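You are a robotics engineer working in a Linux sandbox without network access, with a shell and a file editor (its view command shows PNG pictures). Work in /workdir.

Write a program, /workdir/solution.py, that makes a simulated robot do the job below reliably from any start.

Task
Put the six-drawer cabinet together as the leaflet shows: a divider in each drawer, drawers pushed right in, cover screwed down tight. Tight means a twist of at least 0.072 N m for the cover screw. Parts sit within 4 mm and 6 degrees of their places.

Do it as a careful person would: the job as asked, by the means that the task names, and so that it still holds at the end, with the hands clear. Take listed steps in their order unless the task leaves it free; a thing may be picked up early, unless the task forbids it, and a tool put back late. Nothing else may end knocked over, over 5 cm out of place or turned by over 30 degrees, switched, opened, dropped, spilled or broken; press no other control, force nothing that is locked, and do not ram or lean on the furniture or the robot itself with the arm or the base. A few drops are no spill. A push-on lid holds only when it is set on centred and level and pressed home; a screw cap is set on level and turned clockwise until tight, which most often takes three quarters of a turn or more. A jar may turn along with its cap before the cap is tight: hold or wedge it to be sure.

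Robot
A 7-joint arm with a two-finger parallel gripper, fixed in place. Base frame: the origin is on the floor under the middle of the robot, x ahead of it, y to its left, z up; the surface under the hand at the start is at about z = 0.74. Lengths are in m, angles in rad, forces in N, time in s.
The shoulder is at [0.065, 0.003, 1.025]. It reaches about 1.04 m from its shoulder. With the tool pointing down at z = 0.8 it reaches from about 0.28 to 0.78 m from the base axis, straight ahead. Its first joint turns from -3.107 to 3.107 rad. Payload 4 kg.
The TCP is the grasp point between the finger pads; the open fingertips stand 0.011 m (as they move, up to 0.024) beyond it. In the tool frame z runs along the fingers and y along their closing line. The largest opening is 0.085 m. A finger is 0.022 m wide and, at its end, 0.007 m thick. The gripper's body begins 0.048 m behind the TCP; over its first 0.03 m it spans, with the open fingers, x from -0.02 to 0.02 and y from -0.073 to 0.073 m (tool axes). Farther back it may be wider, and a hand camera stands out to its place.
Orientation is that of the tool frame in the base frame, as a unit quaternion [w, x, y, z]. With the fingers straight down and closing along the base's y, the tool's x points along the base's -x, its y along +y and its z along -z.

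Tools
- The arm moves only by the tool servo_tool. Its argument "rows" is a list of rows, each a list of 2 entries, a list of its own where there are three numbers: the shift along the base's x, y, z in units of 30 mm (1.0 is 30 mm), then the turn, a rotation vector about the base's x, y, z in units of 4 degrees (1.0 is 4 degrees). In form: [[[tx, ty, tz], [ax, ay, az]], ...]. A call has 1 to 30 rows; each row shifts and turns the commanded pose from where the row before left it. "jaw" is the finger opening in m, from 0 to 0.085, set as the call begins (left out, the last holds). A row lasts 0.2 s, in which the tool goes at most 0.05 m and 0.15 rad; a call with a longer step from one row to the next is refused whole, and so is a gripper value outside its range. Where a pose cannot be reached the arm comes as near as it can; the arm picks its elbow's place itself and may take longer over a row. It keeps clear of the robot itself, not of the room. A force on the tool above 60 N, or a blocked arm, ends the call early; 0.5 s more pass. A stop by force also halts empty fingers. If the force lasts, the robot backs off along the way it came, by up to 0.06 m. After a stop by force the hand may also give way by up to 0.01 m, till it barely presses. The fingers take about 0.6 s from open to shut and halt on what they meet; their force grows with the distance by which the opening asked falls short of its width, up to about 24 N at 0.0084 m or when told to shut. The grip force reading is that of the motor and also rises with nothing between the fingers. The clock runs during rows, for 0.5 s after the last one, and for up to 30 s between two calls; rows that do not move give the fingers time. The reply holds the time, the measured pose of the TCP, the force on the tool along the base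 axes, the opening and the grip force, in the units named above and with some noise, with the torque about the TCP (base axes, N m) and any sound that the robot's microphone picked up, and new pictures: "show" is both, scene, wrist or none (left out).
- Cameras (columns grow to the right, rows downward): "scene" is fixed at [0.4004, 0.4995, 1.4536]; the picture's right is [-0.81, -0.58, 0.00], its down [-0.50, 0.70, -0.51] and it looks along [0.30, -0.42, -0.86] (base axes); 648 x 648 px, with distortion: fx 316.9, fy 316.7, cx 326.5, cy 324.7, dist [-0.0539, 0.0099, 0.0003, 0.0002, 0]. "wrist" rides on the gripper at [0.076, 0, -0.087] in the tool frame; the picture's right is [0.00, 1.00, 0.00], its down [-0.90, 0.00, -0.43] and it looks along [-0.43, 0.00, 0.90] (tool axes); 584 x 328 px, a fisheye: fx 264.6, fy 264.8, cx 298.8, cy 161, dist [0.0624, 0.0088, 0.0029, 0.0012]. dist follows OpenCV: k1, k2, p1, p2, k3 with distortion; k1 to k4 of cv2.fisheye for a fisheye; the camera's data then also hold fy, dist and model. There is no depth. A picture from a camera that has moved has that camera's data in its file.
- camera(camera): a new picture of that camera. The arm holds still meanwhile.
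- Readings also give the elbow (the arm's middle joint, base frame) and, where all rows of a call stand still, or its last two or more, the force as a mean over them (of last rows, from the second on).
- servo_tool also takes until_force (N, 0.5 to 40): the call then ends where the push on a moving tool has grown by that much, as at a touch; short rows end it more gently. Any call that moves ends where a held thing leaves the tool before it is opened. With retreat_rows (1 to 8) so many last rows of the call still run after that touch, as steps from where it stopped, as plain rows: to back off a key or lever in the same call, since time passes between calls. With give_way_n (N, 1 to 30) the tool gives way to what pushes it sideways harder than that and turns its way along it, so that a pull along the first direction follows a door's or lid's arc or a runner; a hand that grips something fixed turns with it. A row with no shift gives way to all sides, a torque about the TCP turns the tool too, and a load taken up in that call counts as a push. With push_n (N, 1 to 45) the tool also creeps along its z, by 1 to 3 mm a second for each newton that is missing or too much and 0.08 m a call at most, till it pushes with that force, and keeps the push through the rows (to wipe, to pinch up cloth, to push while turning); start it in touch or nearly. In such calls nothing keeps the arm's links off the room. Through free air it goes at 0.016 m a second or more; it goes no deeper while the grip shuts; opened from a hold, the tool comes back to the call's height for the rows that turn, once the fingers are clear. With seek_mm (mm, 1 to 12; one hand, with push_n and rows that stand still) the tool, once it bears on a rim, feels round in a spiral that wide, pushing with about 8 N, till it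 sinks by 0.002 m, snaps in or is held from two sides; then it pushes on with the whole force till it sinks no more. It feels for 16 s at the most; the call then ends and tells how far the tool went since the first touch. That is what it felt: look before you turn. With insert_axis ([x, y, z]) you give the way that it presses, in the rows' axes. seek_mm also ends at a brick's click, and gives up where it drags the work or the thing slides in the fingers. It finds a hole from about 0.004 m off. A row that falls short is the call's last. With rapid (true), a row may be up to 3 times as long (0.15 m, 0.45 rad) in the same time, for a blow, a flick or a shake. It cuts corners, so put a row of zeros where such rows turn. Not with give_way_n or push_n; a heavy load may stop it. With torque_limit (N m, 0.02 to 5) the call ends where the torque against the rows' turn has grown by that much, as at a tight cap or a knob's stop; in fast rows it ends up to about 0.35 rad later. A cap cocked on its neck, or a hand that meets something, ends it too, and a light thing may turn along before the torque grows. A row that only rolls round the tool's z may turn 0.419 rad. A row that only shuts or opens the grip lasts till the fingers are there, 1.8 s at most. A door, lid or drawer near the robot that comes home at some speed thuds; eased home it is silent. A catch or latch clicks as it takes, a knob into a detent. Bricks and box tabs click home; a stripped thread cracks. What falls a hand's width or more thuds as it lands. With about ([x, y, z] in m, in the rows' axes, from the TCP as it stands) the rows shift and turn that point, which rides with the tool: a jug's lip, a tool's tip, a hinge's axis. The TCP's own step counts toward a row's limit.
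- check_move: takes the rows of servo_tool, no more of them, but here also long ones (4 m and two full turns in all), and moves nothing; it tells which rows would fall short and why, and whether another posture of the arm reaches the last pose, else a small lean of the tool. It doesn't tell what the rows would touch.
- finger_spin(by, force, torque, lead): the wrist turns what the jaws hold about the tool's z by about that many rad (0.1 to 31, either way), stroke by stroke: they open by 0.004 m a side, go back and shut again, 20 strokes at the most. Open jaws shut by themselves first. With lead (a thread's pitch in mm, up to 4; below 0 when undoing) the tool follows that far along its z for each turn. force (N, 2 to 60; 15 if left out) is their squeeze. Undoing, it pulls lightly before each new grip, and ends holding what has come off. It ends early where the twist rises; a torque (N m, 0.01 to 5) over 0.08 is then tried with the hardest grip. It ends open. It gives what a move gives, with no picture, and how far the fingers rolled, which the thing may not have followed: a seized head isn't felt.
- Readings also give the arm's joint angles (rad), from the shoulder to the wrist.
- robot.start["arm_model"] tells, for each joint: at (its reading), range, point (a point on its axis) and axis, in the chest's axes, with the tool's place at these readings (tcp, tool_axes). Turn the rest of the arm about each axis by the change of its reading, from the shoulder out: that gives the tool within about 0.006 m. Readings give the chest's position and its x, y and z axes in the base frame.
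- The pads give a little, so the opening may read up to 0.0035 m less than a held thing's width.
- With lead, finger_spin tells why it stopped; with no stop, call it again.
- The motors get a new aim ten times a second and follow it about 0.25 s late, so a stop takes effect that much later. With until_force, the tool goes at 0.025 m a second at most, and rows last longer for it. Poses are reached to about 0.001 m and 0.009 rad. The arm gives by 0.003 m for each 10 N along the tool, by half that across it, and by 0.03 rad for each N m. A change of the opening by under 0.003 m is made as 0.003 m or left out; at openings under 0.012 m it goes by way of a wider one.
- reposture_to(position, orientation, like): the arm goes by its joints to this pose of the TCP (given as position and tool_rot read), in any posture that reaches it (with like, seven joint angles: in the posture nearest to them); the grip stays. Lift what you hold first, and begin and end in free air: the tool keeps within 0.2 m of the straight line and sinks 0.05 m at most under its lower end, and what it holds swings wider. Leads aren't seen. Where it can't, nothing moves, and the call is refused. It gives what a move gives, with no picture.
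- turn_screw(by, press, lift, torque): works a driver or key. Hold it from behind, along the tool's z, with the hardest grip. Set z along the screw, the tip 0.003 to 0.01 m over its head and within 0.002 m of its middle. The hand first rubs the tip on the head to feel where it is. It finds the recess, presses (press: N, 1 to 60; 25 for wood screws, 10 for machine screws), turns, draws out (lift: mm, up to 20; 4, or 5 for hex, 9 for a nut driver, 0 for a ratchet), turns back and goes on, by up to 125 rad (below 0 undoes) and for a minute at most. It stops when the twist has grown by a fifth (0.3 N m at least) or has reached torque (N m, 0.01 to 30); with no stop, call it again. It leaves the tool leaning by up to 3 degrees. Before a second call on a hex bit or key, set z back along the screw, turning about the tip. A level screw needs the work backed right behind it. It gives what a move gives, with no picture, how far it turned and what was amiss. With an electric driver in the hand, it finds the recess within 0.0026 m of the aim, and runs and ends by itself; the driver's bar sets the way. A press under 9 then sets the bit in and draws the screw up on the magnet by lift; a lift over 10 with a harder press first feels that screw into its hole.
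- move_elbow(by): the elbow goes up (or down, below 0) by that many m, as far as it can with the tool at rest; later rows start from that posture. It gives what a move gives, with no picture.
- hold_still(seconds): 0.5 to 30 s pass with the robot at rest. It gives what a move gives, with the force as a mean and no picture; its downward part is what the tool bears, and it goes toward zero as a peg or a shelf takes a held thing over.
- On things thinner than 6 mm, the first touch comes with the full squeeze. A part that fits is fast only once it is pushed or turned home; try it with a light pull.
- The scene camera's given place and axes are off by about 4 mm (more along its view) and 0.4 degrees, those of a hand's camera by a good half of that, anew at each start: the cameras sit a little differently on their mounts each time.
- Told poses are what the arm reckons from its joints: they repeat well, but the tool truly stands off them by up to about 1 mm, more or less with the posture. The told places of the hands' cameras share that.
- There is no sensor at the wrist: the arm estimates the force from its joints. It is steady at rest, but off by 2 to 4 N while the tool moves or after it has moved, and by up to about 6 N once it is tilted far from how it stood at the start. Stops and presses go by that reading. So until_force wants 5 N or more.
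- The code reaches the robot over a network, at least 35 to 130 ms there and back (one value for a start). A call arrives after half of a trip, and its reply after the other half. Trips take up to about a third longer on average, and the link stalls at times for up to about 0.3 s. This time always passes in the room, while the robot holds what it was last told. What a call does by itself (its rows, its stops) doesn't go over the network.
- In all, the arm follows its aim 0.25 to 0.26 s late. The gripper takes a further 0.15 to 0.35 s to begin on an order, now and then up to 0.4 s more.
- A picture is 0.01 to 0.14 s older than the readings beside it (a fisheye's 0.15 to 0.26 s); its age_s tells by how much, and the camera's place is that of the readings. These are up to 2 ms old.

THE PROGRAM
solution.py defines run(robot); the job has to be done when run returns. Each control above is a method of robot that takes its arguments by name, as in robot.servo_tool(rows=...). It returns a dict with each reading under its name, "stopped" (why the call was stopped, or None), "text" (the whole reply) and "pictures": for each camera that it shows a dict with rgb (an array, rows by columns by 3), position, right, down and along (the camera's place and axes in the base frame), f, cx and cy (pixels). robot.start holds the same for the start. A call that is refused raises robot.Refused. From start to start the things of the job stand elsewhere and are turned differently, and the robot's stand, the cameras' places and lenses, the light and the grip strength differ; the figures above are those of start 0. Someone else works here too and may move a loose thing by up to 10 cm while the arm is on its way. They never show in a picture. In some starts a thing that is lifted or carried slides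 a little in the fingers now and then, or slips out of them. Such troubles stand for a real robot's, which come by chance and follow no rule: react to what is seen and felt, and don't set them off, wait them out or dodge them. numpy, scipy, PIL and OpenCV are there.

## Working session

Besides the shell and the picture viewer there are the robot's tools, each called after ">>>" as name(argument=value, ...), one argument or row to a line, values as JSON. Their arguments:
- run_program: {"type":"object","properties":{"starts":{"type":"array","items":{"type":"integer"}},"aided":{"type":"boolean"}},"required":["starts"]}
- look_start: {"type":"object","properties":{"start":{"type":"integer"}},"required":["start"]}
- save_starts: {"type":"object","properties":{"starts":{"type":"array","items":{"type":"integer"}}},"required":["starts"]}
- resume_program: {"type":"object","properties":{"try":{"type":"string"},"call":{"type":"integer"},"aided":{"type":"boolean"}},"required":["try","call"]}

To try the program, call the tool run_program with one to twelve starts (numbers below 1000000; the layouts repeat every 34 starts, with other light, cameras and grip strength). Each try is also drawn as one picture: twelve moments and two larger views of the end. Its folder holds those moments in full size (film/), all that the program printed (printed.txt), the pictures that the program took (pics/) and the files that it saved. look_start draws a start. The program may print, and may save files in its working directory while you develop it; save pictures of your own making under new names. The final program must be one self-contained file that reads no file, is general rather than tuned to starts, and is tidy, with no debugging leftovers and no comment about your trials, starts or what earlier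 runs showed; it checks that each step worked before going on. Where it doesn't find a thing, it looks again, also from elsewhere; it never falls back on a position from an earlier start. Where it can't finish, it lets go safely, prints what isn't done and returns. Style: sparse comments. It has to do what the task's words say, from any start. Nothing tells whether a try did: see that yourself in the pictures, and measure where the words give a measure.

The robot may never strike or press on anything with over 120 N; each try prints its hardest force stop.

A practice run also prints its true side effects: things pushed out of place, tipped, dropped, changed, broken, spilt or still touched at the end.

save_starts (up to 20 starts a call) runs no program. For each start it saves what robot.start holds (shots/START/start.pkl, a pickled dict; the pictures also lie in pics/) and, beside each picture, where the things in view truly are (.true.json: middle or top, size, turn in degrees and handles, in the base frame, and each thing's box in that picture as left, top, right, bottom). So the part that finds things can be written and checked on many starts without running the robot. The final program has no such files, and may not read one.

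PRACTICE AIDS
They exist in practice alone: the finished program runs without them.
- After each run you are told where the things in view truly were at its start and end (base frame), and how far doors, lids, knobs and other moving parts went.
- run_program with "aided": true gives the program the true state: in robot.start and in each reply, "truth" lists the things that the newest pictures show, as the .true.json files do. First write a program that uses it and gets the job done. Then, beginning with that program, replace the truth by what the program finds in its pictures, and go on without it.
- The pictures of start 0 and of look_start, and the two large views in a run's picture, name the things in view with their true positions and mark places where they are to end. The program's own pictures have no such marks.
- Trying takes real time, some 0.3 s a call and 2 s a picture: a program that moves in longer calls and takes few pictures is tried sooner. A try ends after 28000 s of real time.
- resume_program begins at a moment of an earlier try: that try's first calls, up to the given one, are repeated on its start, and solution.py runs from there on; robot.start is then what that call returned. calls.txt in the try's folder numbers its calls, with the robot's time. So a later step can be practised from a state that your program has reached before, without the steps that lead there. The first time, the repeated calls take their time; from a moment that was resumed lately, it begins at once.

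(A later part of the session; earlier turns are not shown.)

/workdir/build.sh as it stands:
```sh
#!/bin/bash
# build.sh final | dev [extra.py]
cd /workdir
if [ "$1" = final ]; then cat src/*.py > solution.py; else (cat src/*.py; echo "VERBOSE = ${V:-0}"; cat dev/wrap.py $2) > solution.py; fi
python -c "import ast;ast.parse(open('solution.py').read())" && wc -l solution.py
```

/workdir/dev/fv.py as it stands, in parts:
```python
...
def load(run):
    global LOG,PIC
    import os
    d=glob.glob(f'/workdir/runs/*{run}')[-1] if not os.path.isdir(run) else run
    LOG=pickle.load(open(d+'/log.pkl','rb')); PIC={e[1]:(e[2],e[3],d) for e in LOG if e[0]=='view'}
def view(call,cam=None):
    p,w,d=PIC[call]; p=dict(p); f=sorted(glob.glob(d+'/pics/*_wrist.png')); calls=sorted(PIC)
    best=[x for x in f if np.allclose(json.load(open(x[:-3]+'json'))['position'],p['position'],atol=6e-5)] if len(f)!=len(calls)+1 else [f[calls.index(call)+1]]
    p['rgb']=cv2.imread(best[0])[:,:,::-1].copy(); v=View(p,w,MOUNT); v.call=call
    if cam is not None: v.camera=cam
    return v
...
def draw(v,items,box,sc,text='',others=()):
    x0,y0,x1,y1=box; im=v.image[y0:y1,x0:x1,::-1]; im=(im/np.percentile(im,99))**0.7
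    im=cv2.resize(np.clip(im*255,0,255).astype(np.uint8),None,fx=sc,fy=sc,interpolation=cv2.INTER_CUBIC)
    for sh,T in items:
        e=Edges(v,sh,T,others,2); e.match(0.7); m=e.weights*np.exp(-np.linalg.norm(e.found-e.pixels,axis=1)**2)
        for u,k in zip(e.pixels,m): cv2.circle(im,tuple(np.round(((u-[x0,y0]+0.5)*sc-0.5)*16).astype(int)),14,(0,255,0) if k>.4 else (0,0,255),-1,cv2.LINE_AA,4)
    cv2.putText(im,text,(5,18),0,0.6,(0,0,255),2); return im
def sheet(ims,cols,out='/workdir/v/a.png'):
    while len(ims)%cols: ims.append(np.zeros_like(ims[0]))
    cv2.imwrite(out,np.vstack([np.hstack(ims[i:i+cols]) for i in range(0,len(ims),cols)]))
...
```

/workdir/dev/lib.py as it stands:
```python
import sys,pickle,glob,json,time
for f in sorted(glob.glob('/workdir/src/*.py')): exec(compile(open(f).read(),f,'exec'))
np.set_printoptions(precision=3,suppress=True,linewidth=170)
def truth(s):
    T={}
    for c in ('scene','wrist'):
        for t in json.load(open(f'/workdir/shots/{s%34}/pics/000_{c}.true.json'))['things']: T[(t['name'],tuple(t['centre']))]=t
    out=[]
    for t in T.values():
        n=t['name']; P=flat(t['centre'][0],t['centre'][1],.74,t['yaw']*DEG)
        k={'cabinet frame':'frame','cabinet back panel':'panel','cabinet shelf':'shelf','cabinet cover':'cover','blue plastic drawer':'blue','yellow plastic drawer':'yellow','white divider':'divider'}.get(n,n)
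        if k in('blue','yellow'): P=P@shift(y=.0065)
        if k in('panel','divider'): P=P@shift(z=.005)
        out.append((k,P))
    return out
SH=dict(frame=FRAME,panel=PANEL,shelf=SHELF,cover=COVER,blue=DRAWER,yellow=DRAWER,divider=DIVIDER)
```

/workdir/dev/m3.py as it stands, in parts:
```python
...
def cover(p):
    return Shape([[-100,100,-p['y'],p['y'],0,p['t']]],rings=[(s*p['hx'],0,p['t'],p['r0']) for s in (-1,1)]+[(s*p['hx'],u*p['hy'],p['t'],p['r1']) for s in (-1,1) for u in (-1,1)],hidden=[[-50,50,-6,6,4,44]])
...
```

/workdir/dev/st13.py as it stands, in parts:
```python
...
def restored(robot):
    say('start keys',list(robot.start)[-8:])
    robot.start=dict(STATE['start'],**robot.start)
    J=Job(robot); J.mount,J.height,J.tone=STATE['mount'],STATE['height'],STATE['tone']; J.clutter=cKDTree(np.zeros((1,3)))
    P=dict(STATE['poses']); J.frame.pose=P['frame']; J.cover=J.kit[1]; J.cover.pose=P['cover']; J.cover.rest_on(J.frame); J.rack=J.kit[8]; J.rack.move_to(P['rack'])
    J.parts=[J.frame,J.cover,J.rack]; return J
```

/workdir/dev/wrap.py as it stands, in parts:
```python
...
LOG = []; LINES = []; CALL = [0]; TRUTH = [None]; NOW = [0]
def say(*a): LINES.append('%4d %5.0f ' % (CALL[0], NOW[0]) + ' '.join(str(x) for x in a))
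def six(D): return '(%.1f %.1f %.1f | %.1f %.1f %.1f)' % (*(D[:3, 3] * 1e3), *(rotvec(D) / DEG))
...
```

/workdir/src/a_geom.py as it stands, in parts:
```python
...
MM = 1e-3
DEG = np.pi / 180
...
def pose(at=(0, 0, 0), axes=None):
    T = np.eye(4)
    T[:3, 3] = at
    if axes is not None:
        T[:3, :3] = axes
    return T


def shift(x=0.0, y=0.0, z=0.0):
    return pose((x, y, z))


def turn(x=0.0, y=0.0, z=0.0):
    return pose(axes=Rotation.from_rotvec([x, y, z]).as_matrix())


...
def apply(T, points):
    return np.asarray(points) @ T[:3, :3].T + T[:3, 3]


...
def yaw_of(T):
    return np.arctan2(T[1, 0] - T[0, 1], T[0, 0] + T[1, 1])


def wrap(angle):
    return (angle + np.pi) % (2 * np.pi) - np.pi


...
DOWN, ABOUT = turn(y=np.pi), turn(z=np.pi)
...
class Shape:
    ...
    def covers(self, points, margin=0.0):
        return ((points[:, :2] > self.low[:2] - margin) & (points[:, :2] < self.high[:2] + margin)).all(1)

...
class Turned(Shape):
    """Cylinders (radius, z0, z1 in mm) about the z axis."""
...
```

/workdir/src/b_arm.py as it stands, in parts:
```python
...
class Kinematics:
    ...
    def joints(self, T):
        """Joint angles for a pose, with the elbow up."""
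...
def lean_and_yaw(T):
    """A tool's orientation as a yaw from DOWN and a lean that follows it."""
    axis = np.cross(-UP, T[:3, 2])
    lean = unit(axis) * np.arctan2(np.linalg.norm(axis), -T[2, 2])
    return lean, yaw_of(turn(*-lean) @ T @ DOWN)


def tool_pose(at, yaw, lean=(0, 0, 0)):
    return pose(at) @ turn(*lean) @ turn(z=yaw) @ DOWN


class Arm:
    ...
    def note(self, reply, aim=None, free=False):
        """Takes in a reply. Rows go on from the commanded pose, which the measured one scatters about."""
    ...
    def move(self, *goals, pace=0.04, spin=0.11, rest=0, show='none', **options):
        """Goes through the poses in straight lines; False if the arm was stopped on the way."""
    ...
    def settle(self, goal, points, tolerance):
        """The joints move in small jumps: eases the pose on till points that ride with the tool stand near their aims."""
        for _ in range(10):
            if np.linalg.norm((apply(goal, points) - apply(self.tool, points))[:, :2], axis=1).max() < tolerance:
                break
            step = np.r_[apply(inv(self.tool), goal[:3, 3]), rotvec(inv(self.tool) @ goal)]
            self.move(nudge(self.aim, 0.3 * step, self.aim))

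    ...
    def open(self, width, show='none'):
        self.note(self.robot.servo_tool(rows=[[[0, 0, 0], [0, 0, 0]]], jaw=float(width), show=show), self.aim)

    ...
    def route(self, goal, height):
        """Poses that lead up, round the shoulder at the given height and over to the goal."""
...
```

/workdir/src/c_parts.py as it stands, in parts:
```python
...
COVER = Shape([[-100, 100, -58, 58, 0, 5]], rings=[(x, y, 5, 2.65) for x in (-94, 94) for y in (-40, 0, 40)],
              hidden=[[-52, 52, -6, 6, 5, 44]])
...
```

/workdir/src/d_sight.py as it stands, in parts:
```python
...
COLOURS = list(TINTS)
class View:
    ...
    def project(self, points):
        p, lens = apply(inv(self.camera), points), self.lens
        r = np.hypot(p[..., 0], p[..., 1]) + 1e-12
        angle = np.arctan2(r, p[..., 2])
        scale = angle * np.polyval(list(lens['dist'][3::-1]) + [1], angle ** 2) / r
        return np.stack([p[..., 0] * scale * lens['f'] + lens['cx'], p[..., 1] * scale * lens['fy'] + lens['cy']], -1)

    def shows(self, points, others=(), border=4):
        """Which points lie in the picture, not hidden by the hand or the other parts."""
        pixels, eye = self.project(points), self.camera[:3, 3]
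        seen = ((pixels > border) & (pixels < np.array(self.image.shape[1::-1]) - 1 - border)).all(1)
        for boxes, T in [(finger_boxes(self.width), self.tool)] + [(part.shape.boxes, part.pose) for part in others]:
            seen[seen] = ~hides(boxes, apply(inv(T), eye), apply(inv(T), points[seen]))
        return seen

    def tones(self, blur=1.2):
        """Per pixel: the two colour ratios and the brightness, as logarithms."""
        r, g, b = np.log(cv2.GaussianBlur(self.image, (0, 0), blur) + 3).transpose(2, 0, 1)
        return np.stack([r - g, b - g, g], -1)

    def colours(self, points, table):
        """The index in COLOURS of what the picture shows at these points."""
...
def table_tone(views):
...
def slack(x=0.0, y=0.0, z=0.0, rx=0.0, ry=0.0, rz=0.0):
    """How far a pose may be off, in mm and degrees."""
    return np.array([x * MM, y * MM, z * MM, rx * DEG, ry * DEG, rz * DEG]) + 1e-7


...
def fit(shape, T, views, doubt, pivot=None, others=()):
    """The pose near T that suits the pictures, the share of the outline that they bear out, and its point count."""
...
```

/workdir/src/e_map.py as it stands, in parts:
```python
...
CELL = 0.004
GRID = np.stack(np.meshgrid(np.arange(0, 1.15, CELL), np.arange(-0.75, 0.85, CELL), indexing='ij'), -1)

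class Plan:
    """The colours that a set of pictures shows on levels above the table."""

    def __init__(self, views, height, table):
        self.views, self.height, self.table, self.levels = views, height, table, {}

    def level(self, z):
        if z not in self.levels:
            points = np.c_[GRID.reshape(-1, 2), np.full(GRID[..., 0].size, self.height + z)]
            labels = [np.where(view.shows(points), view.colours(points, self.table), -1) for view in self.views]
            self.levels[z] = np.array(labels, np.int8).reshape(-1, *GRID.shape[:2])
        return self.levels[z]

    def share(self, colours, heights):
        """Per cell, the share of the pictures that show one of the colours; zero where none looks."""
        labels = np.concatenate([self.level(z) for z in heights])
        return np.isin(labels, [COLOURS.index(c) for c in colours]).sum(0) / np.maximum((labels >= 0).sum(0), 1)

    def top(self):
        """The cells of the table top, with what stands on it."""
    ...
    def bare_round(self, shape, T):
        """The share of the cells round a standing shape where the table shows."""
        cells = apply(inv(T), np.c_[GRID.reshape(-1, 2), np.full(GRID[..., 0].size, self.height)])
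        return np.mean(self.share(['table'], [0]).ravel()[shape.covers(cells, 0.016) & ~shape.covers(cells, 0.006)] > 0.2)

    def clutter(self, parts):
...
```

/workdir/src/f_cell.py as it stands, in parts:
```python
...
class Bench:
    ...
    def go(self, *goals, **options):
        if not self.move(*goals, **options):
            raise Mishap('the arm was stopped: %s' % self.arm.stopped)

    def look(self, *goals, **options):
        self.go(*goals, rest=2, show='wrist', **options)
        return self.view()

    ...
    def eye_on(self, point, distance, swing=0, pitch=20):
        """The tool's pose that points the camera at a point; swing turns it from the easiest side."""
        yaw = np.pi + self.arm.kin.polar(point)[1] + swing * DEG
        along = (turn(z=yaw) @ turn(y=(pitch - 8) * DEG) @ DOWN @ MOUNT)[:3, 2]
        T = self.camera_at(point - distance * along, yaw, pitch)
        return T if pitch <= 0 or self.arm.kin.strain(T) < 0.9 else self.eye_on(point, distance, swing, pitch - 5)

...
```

>>> resume_program(
  try="017_start0",
  call=111,
)

```text
start 0: the program ran to its end; ended at 422 s after 21 calls; force stops 0; side effects: six cover is still touched; picture: runs/019_start0/film.png
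truly, at the start (base frame, m): cabinet frame middle [0.574, 0.001, 0.786], turned -119.0 degrees; cabinet back panel middle [0.552, -0.225, 0.78], turned -92.0 degrees; cabinet shelf middle [0.641, -0.222, 0.758], turned -89.0 degrees; blue plastic drawer middle [0.432, 0.274, 0.756], turned -82.0 degrees; white divider middle [0.461, 0.172, 0.758], turned -86.0 degrees; blue plastic drawer middle [0.498, 0.492, 0.756], turned 124.0 degrees; white divider middle [0.494, 0.175, 0.758], turned -86.0 degrees; blue plastic drawer middle [0.632, 0.348, 0.756], turned -98.0 degrees; white divider middle [0.528, 0.177, 0.758], turned -86.0 degrees; yellow plastic drawer middle [0.456, 0.377, 0.756], turned -81.0 degrees; white divider middle [0.562, 0.179, 0.758], turned -86.0 degrees; yellow plastic drawer middle [0.602, 0.269, 0.756], turned -88.0 degrees; white divider middle [0.596, 0.182, 0.758], turned -86.0 degrees; yellow plastic drawer middle [0.668, 0.521, 0.756], turned 130.0 degrees; white divider middle [0.63, 0.184, 0.758], turned -86.0 degrees; cabinet cover middle [0.439, -0.235, 0.762], turned -90.0 degrees
truly, at the end (base frame, m): cabinet frame middle [0.574, 0.001, 0.786], turned -118.0 degrees; cabinet back panel middle [0.552, -0.225, 0.78], turned -92.0 degrees; cabinet shelf middle [0.641, -0.222, 0.758], turned -89.0 degrees; blue plastic drawer middle [0.432, 0.274, 0.756], turned -82.0 degrees; white divider middle [0.461, 0.172, 0.758], turned -86.0 degrees; blue plastic drawer middle [0.498, 0.492, 0.756], turned 124.0 degrees; white divider middle [0.494, 0.175, 0.758], turned -86.0 degrees; blue plastic drawer middle [0.632, 0.348, 0.756], turned -98.0 degrees; white divider middle [0.528, 0.177, 0.758], turned -86.0 degrees; yellow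 plastic drawer middle [0.456, 0.377, 0.756], turned -81.0 degrees; white divider middle [0.562, 0.179, 0.758], turned -86.0 degrees; yellow plastic drawer middle [0.602, 0.269, 0.756], turned -88.0 degrees; white divider middle [0.596, 0.182, 0.758], turned -86.0 degrees; yellow plastic drawer middle [0.668, 0.521, 0.756], turned 130.0 degrees; white divider middle [0.63, 0.184, 0.758], turned -86.0 degrees; cabinet cover middle [0.575, 0.001, 0.848], turned 62.0 degrees
```

```bash
cd /workdir && cut -c1-320 runs/019_start0/log.txt | grep -vE 'as much as was asked' | head -20
```

```text
   0     0 start keys ['grasp_force', 'joint angles', 'elbow', "joints allow a turn about the tool's z of", 'chest position', 'chest axes', 'pictures', 'arm_model']
   0     0 start (0.6 0.7 25.5 | 0.1 -0.5 -89.7) F [-1.0, 1.2, 6.3] w9.0 q7 -0.57 [-0.13, 0.14, -0.23]
  14   251    settle 1.45 -> 0.16 in 6
  15   252 at (0.2 0.1 25.0 | 0.2 -0.2 -89.7) F [0.5, 0.1, 0.3] w19.5 q7 -0.57 [-0.13, 0.06, -0.18]
  16   300   ! finger_spin  fingers rolled: 12.008|strokes: 5
  16   300 spun (0.2 0.3 24.3 | -0.0 0.5 122.8) F [0.0, 0.8, 0.6] w14.7 q7 -2.40 [-0.18, 0.11, -0.05]
  18   362   ! finger_spin  fingers rolled: 12.008|strokes: 5
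  18   362 spun (0.2 0.4 24.3 | 0.4 0.3 154.9) F [1.7, 0.2, 0.3] w15.4 q7 -1.91 [-0.07, 0.29, -0.09]
  20   421   ! finger_spin  fingers rolled: 12.008|strokes: 5
  20   421 spun (-0.2 0.5 24.4 | -0.7 -0.6 -173.0) F [0.5, 1.1, 0.2] w15.7 q7 -1.43 [-0.4, 0.02, -0.13]
  21   422 cpu 0
```

```bash
cd /workdir && cat > dev/q7.py <<'E'
exec(open('/workdir/dev/fv.py').read())
load('019_start0'); st=pickle.load(open('/workdir/runs/013_start0/state.pkl','rb')); P=dict(st['poses']); H=P['cover']@shift(.094,0,.005)
V=[view(c) for c in sorted(PIC)]
for v in V: v.camera=v.tool@st['mount']
print([v.call for v in V])
HEAD=Turned([(4.15,-4,0)])
W=[v for v in V if v.call in [e[1] for e in LOG if e[0]=='cam']]+[V[1]]
for v in W:
    C,s,c=fit(COVER,P['cover'],[v],slack(2,2,.3,rz=1)); v.camera=P['cover']@inv(C)@v.camera
T,s,c=fit(HEAD,H@shift(z=.006),W,slack(1,1,4)); print((inv(H)@T)[:3,3]*1e3,s,c)
ims=[]
for v in V:
    u=v.project(H[:3,3]+[0,0,.003]).round().astype(int); ims.append(draw(v,[(HEAD,T)] if v in W[:1] else [],(u[0]-24,u[1]-24,u[0]+24,u[1]+24),5,str(v.call)))
sheet(ims,5)
E
python dev/q7.py
```

```text
[2, 3, 4, 5, 6, 15, 17, 19, 21]
[ 0.47  -0.136  8.786] 0.6004738395937059 80.91901910058647
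```

View /workdir/v/a.png

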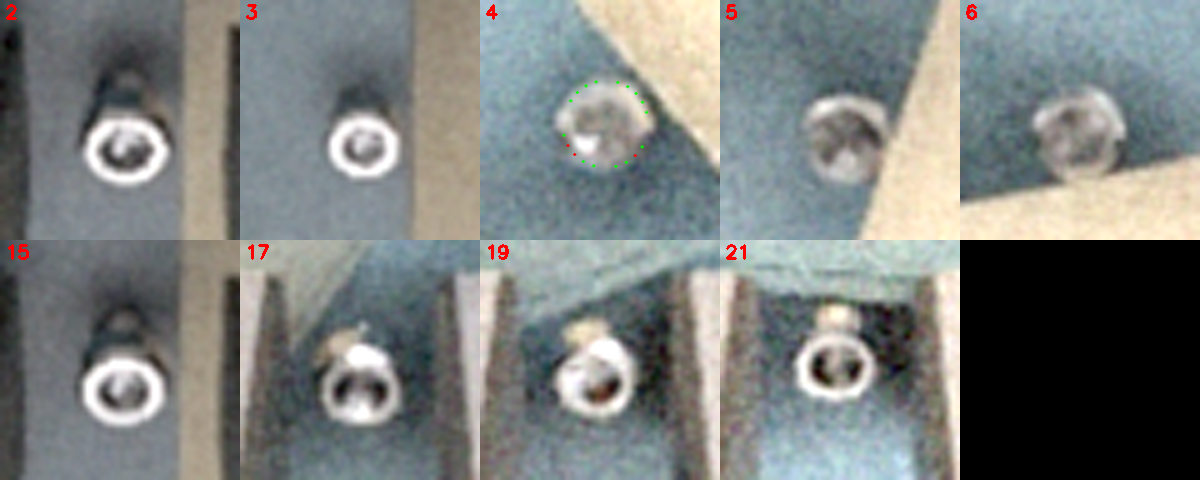

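```bash
cd /workdir && cat > dev/m7.py <<'E'
def MAIN(robot):
    J=restored(robot); A=J.arm; H=J.cover.pose@shift(.094,0,.005)
    def tell(n): say(n,six(inv(H)@A.tool@DOWN),'F',A.force.round(1).tolist(),'w%.1f'%(A.width*1e3),'q7 %.2f'%A.joints[6],A.reply.get('torque'))
    tell('start')
    for i in range(6):
        A.note(robot.finger_spin(by=12,lead=.7,torque=.1)); tell('spun'); J.look()
        if A.stopped: break
    A.note(robot.finger_spin(by=3,lead=.7,torque=.1)); tell('spun'); J.look()
    v=J.look(shift(z=.03)@A.aim,pace=.01,jaw=.04)
    for d,sw,pi in ((.14,-60,30),(.14,0,20),(.14,60,30)):
        v=J.look(*J.route(J.eye_on(H[:3,3],d,sw,pi))); LOG.append(('cam',v.call,v.camera))
    # pad corner
    J.go(*J.route(pose((.50,.09,.85))@turn(z=np.pi+75*DEG)@DOWN),jaw=0) if 0 else None
E
./build.sh dev "dev/st13.py dev/m7.py"
```

```text
1276 solution.py
```

>>> resume_program(
  try="019_start0",
  call=132,
)

```text
start 0: the program ran to its end; ended at 815 s after 18 calls; force stops 0; side effects: none; picture: runs/020_start0/film.png
truly, at the start (base frame, m): cabinet frame middle [0.574, 0.001, 0.786], turned -119.0 degrees; cabinet back panel middle [0.552, -0.225, 0.78], turned -92.0 degrees; cabinet shelf middle [0.641, -0.222, 0.758], turned -89.0 degrees; blue plastic drawer middle [0.432, 0.274, 0.756], turned -82.0 degrees; white divider middle [0.461, 0.172, 0.758], turned -86.0 degrees; blue plastic drawer middle [0.498, 0.492, 0.756], turned 124.0 degrees; white divider middle [0.494, 0.175, 0.758], turned -86.0 degrees; blue plastic drawer middle [0.632, 0.348, 0.756], turned -98.0 degrees; white divider middle [0.528, 0.177, 0.758], turned -86.0 degrees; yellow plastic drawer middle [0.456, 0.377, 0.756], turned -81.0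 degrees; white divider middle [0.562, 0.179, 0.758], turned -86.0 degrees; yellow plastic drawer middle [0.602, 0.269, 0.756], turned -88.0 degrees; white divider middle [0.596, 0.182, 0.758], turned -86.0 degrees; yellow plastic drawer middle [0.668, 0.521, 0.756], turned 130.0 degrees; white divider middle [0.63, 0.184, 0.758], turned -86.0 degrees; cabinet cover middle [0.439, -0.235, 0.762], turned -90.0 degrees
truly, at the end (base frame, m): cabinet frame middle [0.574, 0.0, 0.786], turned -119.0 degrees; cabinet back panel middle [0.552, -0.225, 0.78], turned -92.0 degrees; cabinet shelf middle [0.641, -0.222, 0.758], turned -89.0 degrees; blue plastic drawer middle [0.432, 0.274, 0.756], turned -82.0 degrees; white divider middle [0.461, 0.172, 0.758], turned -86.0 degrees; blue plastic drawer middle [0.498, 0.492, 0.756], turned 124.0 degrees; white divider middle [0.494, 0.175, 0.758], turned -86.0 degrees; blue plastic drawer middle [0.632, 0.348, 0.756], turned -98.0 degrees; white divider middle [0.528, 0.177, 0.758], turned -86.0 degrees; yellow plastic drawer middle [0.456, 0.377, 0.756], turned -81.0 degrees; white divider middle [0.562, 0.179, 0.758], turned -86.0 degrees; yellow plastic drawer middle [0.602, 0.269, 0.756], turned -88.0 degrees; white divider middle [0.596, 0.182, 0.758], turned -86.0 degrees; yellow plastic drawer middle [0.668, 0.521, 0.756], turned 130.0 degrees; white divider middle [0.63, 0.184, 0.758], turned -86.0 degrees; cabinet cover middle [0.574, 0.0, 0.848], turned 62.0 degrees
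```

```bash
cd /workdir && cut -c1-320 runs/020_start0/log.txt | grep -vE 'as much as was asked' | head -20; sed -i 's/019_start0/020_start0/; s/\]\]+\[V\[1\]\]/]]/' dev/q7.py; python dev/q7.py
```

```text
   0     0 start keys ['grasp_force', 'joint angles', 'elbow', "joints allow a turn about the tool's z of", 'chest position', 'chest axes', 'pictures', 'arm_model']
   0     0 start (-0.2 0.7 24.3 | -0.7 -0.6 -173.0) F [0.6, 1.1, 0.4] w15.7 q7 -1.43 [-0.39, 0.02, -0.13]
   1   453   ! finger_spin the twist at the wrist rose to the torque asked for fingers rolled: 3.386|strokes: 4|stopped: the twist at the wrist rose to the torque asked for
   1   453 spun (0.6 0.6 24.3 | 0.8 0.5 161.2) F [0.6, 0.0, 1.2] w14.7 q7 -1.80 [-0.12, 0.04, -0.12]
   3   522   ! finger_spin  fingers rolled: 12.008|strokes: 5
   3   522 spun (0.3 0.7 24.4 | -1.8 -0.5 -166.2) F [0.7, 0.1, 0.8] w14.4 q7 -1.31 [-0.08, 0.12, -0.18]
   5   585   ! finger_spin  fingers rolled: 7.173|strokes: 7
   5   585 spun (1.2 0.4 24.8 | -0.5 0.7 -39.9) F [0.2, 0.7, 0.7] w15.4 q7 0.50 [-0.08, 0.17, -0.07]
   7   659   ! finger_spin  fingers rolled: 11.467|strokes: 8
   7   659 spun (0.9 0.3 24.3 | -0.9 0.1 -156.8) F [0.5, 0.4, 1.2] w15.7 q7 -1.19 [-0.25, 0.01, -0.09]
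   9   695   ! finger_spin the twist at the wrist rose to the torque asked for fingers rolled: 2.583|strokes: 5|stopped: the twist at the wrist rose to the torque asked for
   9   695 spun (1.4 0.3 24.4 | -0.9 0.4 -164.0) F [1.7, 0.5, 1.2] w14.7 q7 -1.29 [-0.06, 0.17, -0.1]
  11   755   ! finger_spin it turns too hard, or the strokes slip, at about 0.08 N m fingers rolled: 7.226|strokes: 7|stopped: it turns too hard, or the strokes slip, at about 0.08 N m
  11   755 spun (1.0 -0.3 24.3 | 0.7 -0.6 130.4) F [2.1, -0.2, 1.3] w14.7 q7 -2.25 [0.01, 0.24, -0.14]
  13   797   ! finger_spin  fingers rolled: 3.002|strokes: 4
  13   797 spun (0.7 -0.2 24.3 | 0.6 -1.0 133.9) F [2.7, 1.0, 0.3] w14.7 q7 -2.20 [-0.26, 0.42, -0.14]
  18   814 cpu 1
[2, 4, 6, 8, 10, 12, 14, 15, 16, 17, 18]
[ 0.568 -0.138  4.046] 0.7626840795469825 58.0
```

View /workdir/v/a.png

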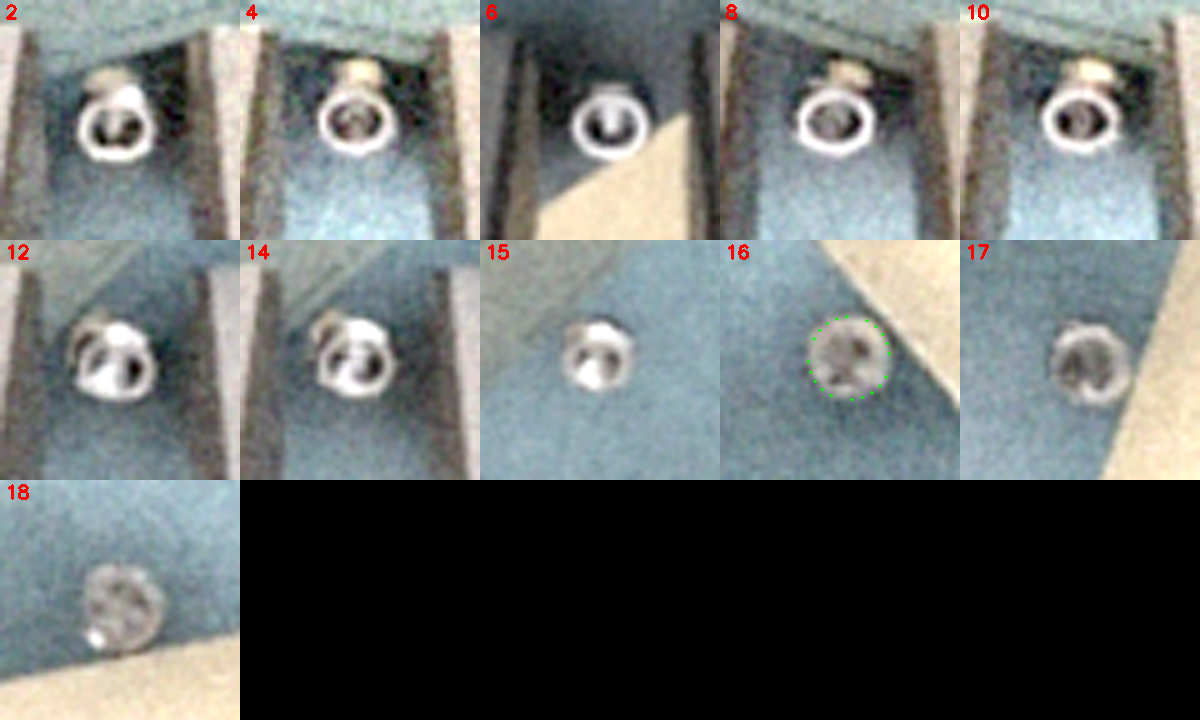

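```bash
cd /workdir && cat runs/020_start0/printed.txt | head -20; python - <<'E'
import pickle
L=pickle.load(open('runs/020_start0/log.pkl','rb'))
for e in L:
    if e[0]=='call' and e[2]=='finger_spin': print({k:v for k,v in e[4].items() if k in('fingers rolled','strokes','stopped','heard','grasp_force','width')})
print(list(e[4]) if e[0]=='call' else [list(x[4]) for x in L if x[0]=='call' and x[2]=='finger_spin'][0])
E
```

```text
{'stopped': 'the twist at the wrist rose to the torque asked for', 'width': 0.0147, 'grasp_force': 0.0, 'fingers rolled': 3.386, 'strokes': 4}
{'stopped': None, 'width': 0.0144, 'grasp_force': 0.1, 'fingers rolled': 12.008, 'strokes': 5}
{'stopped': None, 'width': 0.0154, 'grasp_force': 0.2, 'fingers rolled': 7.173, 'strokes': 7}
{'stopped': None, 'width': 0.0157, 'grasp_force': 0.1, 'fingers rolled': 11.467, 'strokes': 8}
{'stopped': 'the twist at the wrist rose to the torque asked for', 'width': 0.0147, 'grasp_force': 0.0, 'fingers rolled': 2.583, 'strokes': 5}
{'stopped': 'it turns too hard, or the strokes slip, at about 0.08 N m', 'width': 0.0147, 'grasp_force': 0.1, 'fingers rolled': 7.226, 'strokes': 7}
{'stopped': None, 'width': 0.0147, 'grasp_force': 0.1, 'fingers rolled': 3.002, 'strokes': 4}
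['stopped', 'time', 'position', 'tool_rot', 'force', 'mean force', 'torque', 'width', 'grasp_force', 'joint angles', 'elbow', 'chest position', 'chest axes', 'fingers rolled', 'strokes']
```

```bash
cd /workdir && cat > dev/m7.py <<'E'
def MAIN(robot):
    J=restored(robot); A=J.arm; H=J.cover.pose@shift(.094,0,.005)
    g=tool_pose(H[:3,3]+[.0002,0,.0248],lean_and_yaw(A.tool)[1]); J.go(shift(z=.001)@g); J.go(g); A.settle(g,np.array([[0,0,.024]]),.3*MM)
    y0=yaw_of(A.tool@DOWN)
    def run(n,step):
        out=[]
        for i in range(n):
            J.move(A.aim@turn(z=step),rest=3); out.append('%.2f:%.2f'%(-wrap(yaw_of(A.tool@DOWN)-y0),A.reply['torque'][2]))
        say(' '.join(out),'w',A.width,A.reply['grasp_force'],'z %.1f'%((A.tool[2,3]-H[2,3])*1e3))
    run(5,.04); run(5,-.04); run(3,.04)
    A.open(0); run(14,.04); run(22,-.04); run(26,.04)
    A.open(.016); run(3,.04)
E
./build.sh dev "dev/st13.py dev/m7.py"
```

```text
1275 solution.py
```

>>> resume_program(
  try="020_start0",
  call=134,
)

```text
start 0: the program ran to its end; ended at 579 s after 92 calls; force stops 0; side effects: none; picture: runs/021_start0/film.png
truly, at the start (base frame, m): cabinet frame middle [0.574, 0.001, 0.786], turned -119.0 degrees; cabinet back panel middle [0.552, -0.225, 0.78], turned -92.0 degrees; cabinet shelf middle [0.641, -0.222, 0.758], turned -89.0 degrees; blue plastic drawer middle [0.432, 0.274, 0.756], turned -82.0 degrees; white divider middle [0.461, 0.172, 0.758], turned -86.0 degrees; blue plastic drawer middle [0.498, 0.492, 0.756], turned 124.0 degrees; white divider middle [0.494, 0.175, 0.758], turned -86.0 degrees; blue plastic drawer middle [0.632, 0.348, 0.756], turned -98.0 degrees; white divider middle [0.528, 0.177, 0.758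], turned -86.0 degrees; yellow plastic drawer middle [0.456, 0.377, 0.756], turned -81.0 degrees; white divider middle [0.562, 0.179, 0.758], turned -86.0 degrees; yellow plastic drawer middle [0.602, 0.269, 0.756], turned -88.0 degrees; white divider middle [0.596, 0.182, 0.758], turned -86.0 degrees; yellow plastic drawer middle [0.668, 0.521, 0.756], turned 130.0 degrees; white divider middle [0.63, 0.184, 0.758], turned -86.0 degrees; cabinet cover middle [0.439, -0.235, 0.762], turned -90.0 degrees
truly, at the end (base frame, m): cabinet frame middle [0.574, 0.001, 0.786], turned -118.0 degrees; cabinet back panel middle [0.552, -0.225, 0.78], turned -92.0 degrees; cabinet shelf middle [0.641, -0.222, 0.758], turned -89.0 degrees; blue plastic drawer middle [0.432, 0.274, 0.756], turned -82.0 degrees; white divider middle [0.461, 0.172, 0.758], turned -86.0 degrees; blue plastic drawer middle [0.498, 0.492, 0.756], turned 124.0 degrees; white divider middle [0.494, 0.175, 0.758], turned -86.0 degrees; blue plastic drawer middle [0.632, 0.348, 0.756], turned -98.0 degrees; white divider middle [0.528, 0.177, 0.758], turned -86.0 degrees; yellow plastic drawer middle [0.456, 0.377, 0.756], turned -81.0 degrees; white divider middle [0.562, 0.179, 0.758], turned -86.0 degrees; yellow plastic drawer middle [0.602, 0.269, 0.756], turned -88.0 degrees; white divider middle [0.596, 0.182, 0.758], turned -86.0 degrees; yellow plastic drawer middle [0.668, 0.521, 0.756], turned 130.0 degrees; white divider middle [0.63, 0.184, 0.758], turned -86.0 degrees; cabinet cover middle [0.575, 0.001, 0.848], turned 62.0 degrees
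```

```bash
cd /workdir && cut -c1-420 runs/021_start0/log.txt | head -20
```

```text
   0     0 start keys ['grasp_force', 'joint angles', 'elbow', "joints allow a turn about the tool's z of", 'chest position', 'chest axes', 'pictures', 'arm_model']
  12   464    settle 0.58 -> 0.50 in 10
  17   471 0.04:-0.09 0.07:-0.06 0.12:-0.07 0.16:0.02 0.20:0.04 w 0.0147 0.1 z 24.4
  22   478 0.16:0.02 0.12:0.02 0.08:-0.02 0.04:-0.10 0.00:-0.07 w 0.0147 0.2 z 24.6
  25   483 0.04:-0.18 0.07:-0.22 0.12:-0.10 w 0.0147 0.0 z 24.4
  40   504 0.16:-0.04 0.20:-0.06 0.24:-0.14 0.28:-0.02 0.32:-0.10 0.36:-0.12 0.40:-0.10 0.44:-0.10 0.48:-0.10 0.52:-0.20 0.56:-0.20 0.60:-0.11 0.64:-0.15 0.68:-0.12 w 0.009 23.6 z 24.4
  62   536 0.64:-0.16 0.60:-0.13 0.56:-0.19 0.52:-0.12 0.48:-0.14 0.44:-0.08 0.40:-0.20 0.36:-0.22 0.32:-0.20 0.28:-0.24 0.24:-0.20 0.20:-0.23 0.16:-0.21 0.12:-0.17 0.08:-0.20 0.04:-0.16 0.00:-0.09 -0.04:-0.14 -0.08:-0.14 -0.12:-0.19 -0.16:-0.22 -0.20:-0.19 w 0.009 24.0 z 24.7
  88   573 -0.16:-0.23 -0.12:-0.20 -0.08:-0.19 -0.04:-0.15 0.00:-0.16 0.04:-0.13 0.08:-0.18 0.12:-0.18 0.16:-0.17 0.20:-0.19 0.24:-0.24 0.28:-0.19 0.32:-0.26 0.36:-0.26 0.40:-0.22 0.43:-0.22 0.48:-0.14 0.52:-0.17 0.56:-0.07 0.60:-0.09 0.63:-0.05 0.68:0.05 0.72:0.10 0.76:0.01 0.80:-0.05 0.84:-0.05 w 0.009 24.0 z 24.5
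  92   579 0.88:-0.10 0.92:-0.11 0.96:-0.08 w 0.0157 0.1 z 25.0
  92   579 cpu 0
```

```bash
cd /workdir
ls runs | tr '\n' ' '; cat > dev/q9.py <<'E'
exec(open('/workdir/dev/fv.py').read())
def specks(s, colour='table', z=0.003):
    points = np.c_[GRID.reshape(-1, 2), np.full(GRID[..., 0].size, s.height + z)]
    marks = []
    for view in s.views:
        ground = cv2.medianBlur(np.uint8(view.image), 17).astype(np.float32)
        odd = np.log((cv2.GaussianBlur(view.image, (0, 0), 0.8) + 3) / (ground + 3))
        odd = cv2.GaussianBlur(np.minimum(np.abs(odd).mean(2) + 2*np.abs(odd[..., 2] - odd[..., 0]), 0.7), (0, 0), 1.5)
        plain = copy.copy(view); plain.image, plain.labels = ground, None
        seen = view.shows(points) & (plain.colours(points, s.table) == COLOURS.index(colour))
        mark = cv2.remap(odd, np.float32(view.project(points)).reshape(GRID.shape), None, cv2.INTER_LINEAR)
        marks.append(np.where(seen.reshape(mark.shape), mark, np.nan))
    marks=np.array(marks); n=np.isfinite(marks).sum(0)
    score = np.exp(np.nansum(np.log(marks+.02),0)/np.maximum(n,1))*np.minimum(n,2)/2*s.top()
    return score
ims=[]
for run,true in (('013_start0',[(.753,.197)]),('011_start1',[(.665,.101),(.677,.026)]),('012_start2',[(.703,.193)])):
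    try: load(run)
    except Exception: load(run[3:])
    V=[view(c) for c in sorted(PIC)[:10]]; P=Plan(V,.7403,table_tone(V)); t=time.time(); S=specks(P); print(time.time()-t)
    pk=np.argwhere((S==ndimage.maximum_filter(S,7))&(S>.08)); pk=sorted(pk,key=lambda c:-S[tuple(c)])
    print(run,[(round(float(S[tuple(c)]),2),)+(('*',) if min(np.linalg.norm(GRID[tuple(c)]-t) for t in true)<.012 else ()) for c in pk[:25]])
    im=cv2.resize(np.uint8(np.clip(S*700,0,255))[60:250,80:360],None,fx=2,fy=2); ims.append(cv2.cvtColor(im,cv2.COLOR_GRAY2BGR))
    for t in true: cv2.circle(ims[-1],(int(((t[1]+.75)/CELL-80)*2),int((t[0]/CELL-60)*2)),10,(0,0,255))
sheet(ims,2)
E
python dev/q9.py
```

```text
002_start1 004_start0 005_start0 006_start0 006_start1 006_start2 006_start3 006_start4 006_start5 007_start2 008_start2 009_start0 010_start0 010_start2 011_start0 011_start1 012_start0 013_start0 014_start0 015_start0 016_start0 017_start0 018_start0 019_start0 020_start0 021_start0 2.1218416690826416
013_start0 [(0.68,), (0.67,), (0.66,), (0.65,), (0.65,), (0.65,), (0.64,), (0.64,), (0.64,), (0.64,), (0.64,), (0.64,), (0.63,), (0.63,), (0.63,), (0.62,), (0.62,), (0.62,), (0.62,), (0.61,), (0.61,), (0.6,), (0.6,), (0.6,), (0.59,)]
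2.3271570205688477
011_start1 [(0.69,), (0.66,), (0.66,), (0.64,), (0.63,), (0.6,), (0.59,), (0.59,), (0.58,), (0.58,), (0.57,), (0.57,), (0.57,), (0.56,), (0.56,), (0.55,), (0.54,), (0.54,), (0.54,), (0.54,), (0.53,), (0.53,), (0.52,), (0.52,), (0.52,)]
2.2034049034118652
012_start2 [(0.71,), (0.69,), (0.69,), (0.67,), (0.67,), (0.66,), (0.66,), (0.65,), (0.63,), (0.63,), (0.62,), (0.61,), (0.61,), (0.61,), (0.61,), (0.6,), (0.6,), (0.6,), (0.58,), (0.58,), (0.58,), (0.58,), (0.58,), (0.57,), (0.57,)]
```

View /workdir/v/a.png

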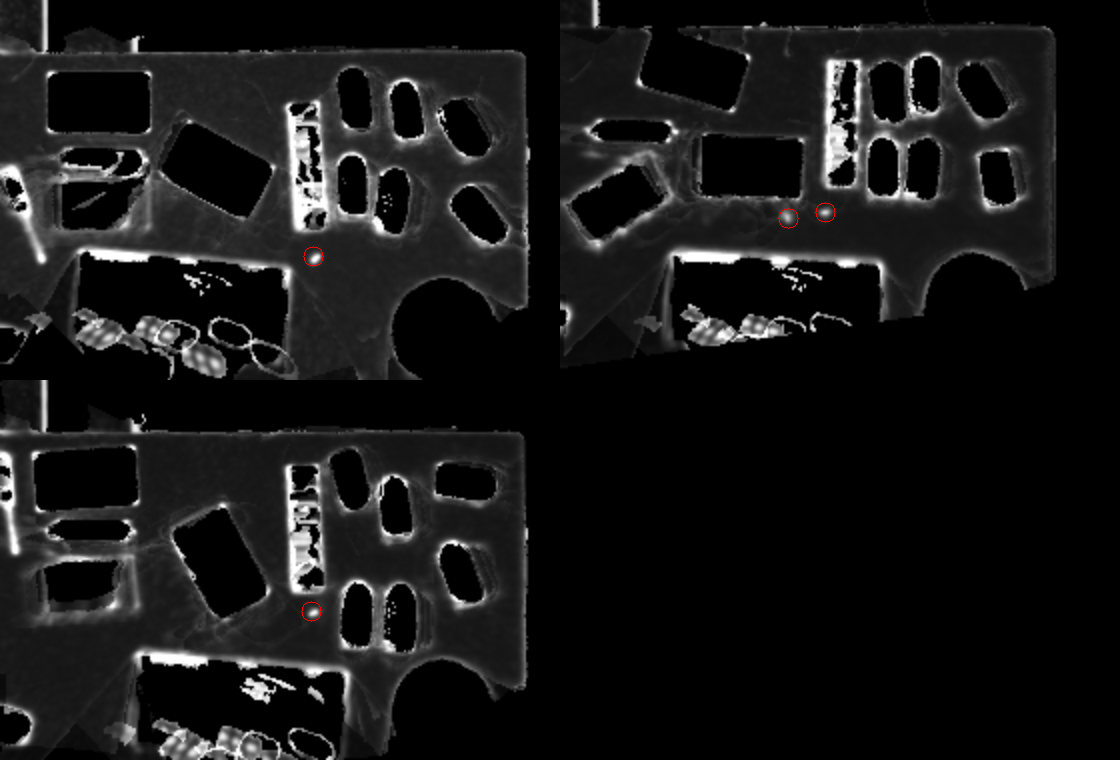

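```bash
cd /workdir && python - <<'E'
p='src/e_map.py'; s=open(p).read()
s=s.replace("""

class Plan:""","""

def cells_at(z):
    return np.c_[GRID.reshape(-1, 2), np.full(GRID[..., 0].size, z)]


def footprint(shape, T, margin=0.0):
    return shape.covers(apply(inv(T), cells_at(T[2, 3])), margin).reshape(GRID.shape[:2])


class Plan:""")
s=s.replace("""            points = np.c_[GRID.reshape(-1, 2), np.full(GRID[..., 0].size, self.height + z)]
""","""            points = cells_at(self.height + z)
""")
s=s.replace("""        cells = apply(inv(T), np.c_[GRID.reshape(-1, 2), np.full(GRID[..., 0].size, self.height)])
        return np.mean(self.share(['table'], [0]).ravel()[shape.covers(cells, 0.016) & ~shape.covers(cells, 0.006)] > 0.2)
""","""        return np.mean(self.share(['table'], [0])[footprint(shape, T, 0.016) & ~footprint(shape, T, 0.006)] > 0.2)
""")
s+='''
    def specks(self, colour, z, left_out):
        """Small spots on a plain ground of this colour and level, the clearest first."""
        points, total, count = cells_at(self.height + z + 0.003), 0, 0
        for view in self.views:
            ground = copy.copy(view)
            ground.image, ground.labels = np.float32(cv2.medianBlur(np.uint8(view.image), 17)), None
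            odd = np.abs(view.tones(0.8) - ground.tones(0.8)) @ np.float32([1, 2, 1])
            odd = cv2.GaussianBlur(np.minimum(odd, 0.7), (0, 0), 1.5)
            plain = (view.shows(points) & (ground.colours(points, self.table) == COLOURS.index(colour))).reshape(left_out.shape)
            pixels = np.float32(view.project(points)).reshape(GRID.shape)
            total, count = total + plain * np.log(cv2.remap(odd, pixels, None, cv2.INTER_LINEAR) + 0.02), count + plain
        odd = np.where(left_out, 0.05, np.where(count > 1, np.exp(total / np.maximum(count, 1)), 0.7))
        ring = np.abs(np.hypot(*np.mgrid[-5:6, -5:6]) - 4.7) < 0.6
        clarity = (odd / ndimage.percentile_filter(odd, 85, footprint=ring)) * (count > 1) * self.top()
        cells = np.argwhere((clarity == ndimage.maximum_filter(clarity, 5)) & (clarity > 1.8))
        self.clarity = clarity
        return [np.r_[GRID[i, j], self.height + z] for i, j in sorted(cells, key=lambda cell: -clarity[tuple(cell)])]
'''
open(p,'w').write(s)
E
cat > dev/q9.py <<'E'
exec(open('/workdir/dev/fv.py').read())
for run,true in (('013_start0',[(.753,.197)]),('011_start1',[(.665,.101),(.677,.026)]),('010_start2',[(.703,.193)]),('006_start3',[]),('006_start4',[]),('006_start5',[])):
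    try: load(run)
    except Exception as e: print(run,e); continue
    V=[view(c) for c in sorted(PIC)[:10]]; P=Plan(V,.7403,table_tone(V)); t=time.time()
    out=np.zeros(GRID.shape[:2],bool)
    for k,T in truth(int(run[-1])):
        if k in SH: out|=footprint(SH[k],T,.005 if k!='divider' else .02)
    S=P.specks('table',0,out)
    print(run,round(time.time()-t,1),[(round(float(P.clarity[int(round(p[0]/CELL)),int(round((p[1]+.75)/CELL))]),1),*p[:2].round(3).tolist())+(('*',) if min([9]+[np.linalg.norm(p[:2]-t) for t in true])<.012 else ()) for p in S[:9]])
E
python dev/q9.py
```

```text
013_start0 2.3 [(5.9, 0.756, 0.198, '*'), (5.1, 0.54, -0.154), (4.1, 0.656, 0.47), (3.9, 0.388, -0.13), (3.2, 0.6, 0.386), (3.1, 0.504, 0.458), (3.1, 0.412, 0.402), (3.0, 0.608, 0.514), (3.0, 0.504, -0.33)]
011_start1 2.3 [(5.3, 0.664, 0.098, '*'), (4.4, 0.532, 0.186), (4.4, 0.468, 0.31), (4.4, 0.38, 0.186), (4.0, 0.48, -0.354), (4.0, 0.484, -0.218), (3.6, 0.644, 0.422), (3.5, 0.7, -0.306), (3.4, 0.648, -0.474)]
010_start2 2.2 [(5.8, 0.704, 0.194, '*'), (4.4, 0.52, -0.178), (3.7, 0.592, -0.274), (3.7, 0.58, -0.074), (3.6, 0.596, 0.442), (3.3, 0.468, 0.446), (3.2, 0.592, -0.066), (3.1, 0.56, -0.086), (3.0, 0.664, 0.466)]
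006_start3 [Errno 2] No such file or directory: '/workdir/runs/006_start3/log.pkl'
006_start4 [Errno 2] No such file or directory: '/workdir/runs/006_start4/log.pkl'
006_start5 [Errno 2] No such file or directory: '/workdir/runs/006_start5/log.pkl'
```

```bash
cd /workdir && python - <<'E'
p='src/e_map.py'; s=open(p).read()
s=s.replace("total + plain * np.log(cv2.remap(odd, pixels, None, cv2.INTER_LINEAR) + 0.02), count + plain","total + plain / (cv2.remap(odd, pixels, None, cv2.INTER_LINEAR) + 0.02) ** 2, count + plain")
s=s.replace("np.where(left_out, 0.05, np.where(count > 1, np.exp(total / np.maximum(count, 1)), 0.7))","np.where(left_out, 0.08, np.where(count > 1, np.sqrt(count / (total + 1e-6)), 0.7))")
s=s.replace("odd, 85, footprint","odd, 75, footprint")
open(p,'w').write(s)
E
sed -i "s/,('006_start3',\[\]),('006_start4',\[\]),('006_start5',\[\])//" dev/q9.py; python dev/q9.py
```

```text
013_start0 2.3 [(6.7, 0.54, -0.154), (6.7, 0.756, 0.198, '*'), (5.7, 0.756, -0.35), (4.0, 0.504, 0.458), (3.9, 0.608, 0.514), (3.9, 0.692, 0.326), (3.6, 0.6, 0.386), (3.6, 0.656, 0.47), (3.5, 0.412, 0.402)]
011_start1 2.3 [(9.2, 0.644, -0.474), (5.1, 0.664, 0.094, '*'), (5.0, 0.484, -0.218), (4.8, 0.644, 0.422), (4.8, 0.516, -0.214), (4.7, 0.616, 0.186), (4.5, 0.54, 0.186), (4.3, 0.672, 0.022, '*'), (4.1, 0.368, 0.27)]
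010_start2 2.1 [(8.7, 0.576, -0.402), (7.3, 0.704, 0.198, '*'), (7.2, 0.524, -0.178), (5.4, 0.576, -0.074), (5.1, 0.592, -0.066), (4.2, 0.764, 0.262), (3.7, 0.54, 0.334), (3.6, 0.548, 0.386), (3.6, 0.468, 0.446)]
```

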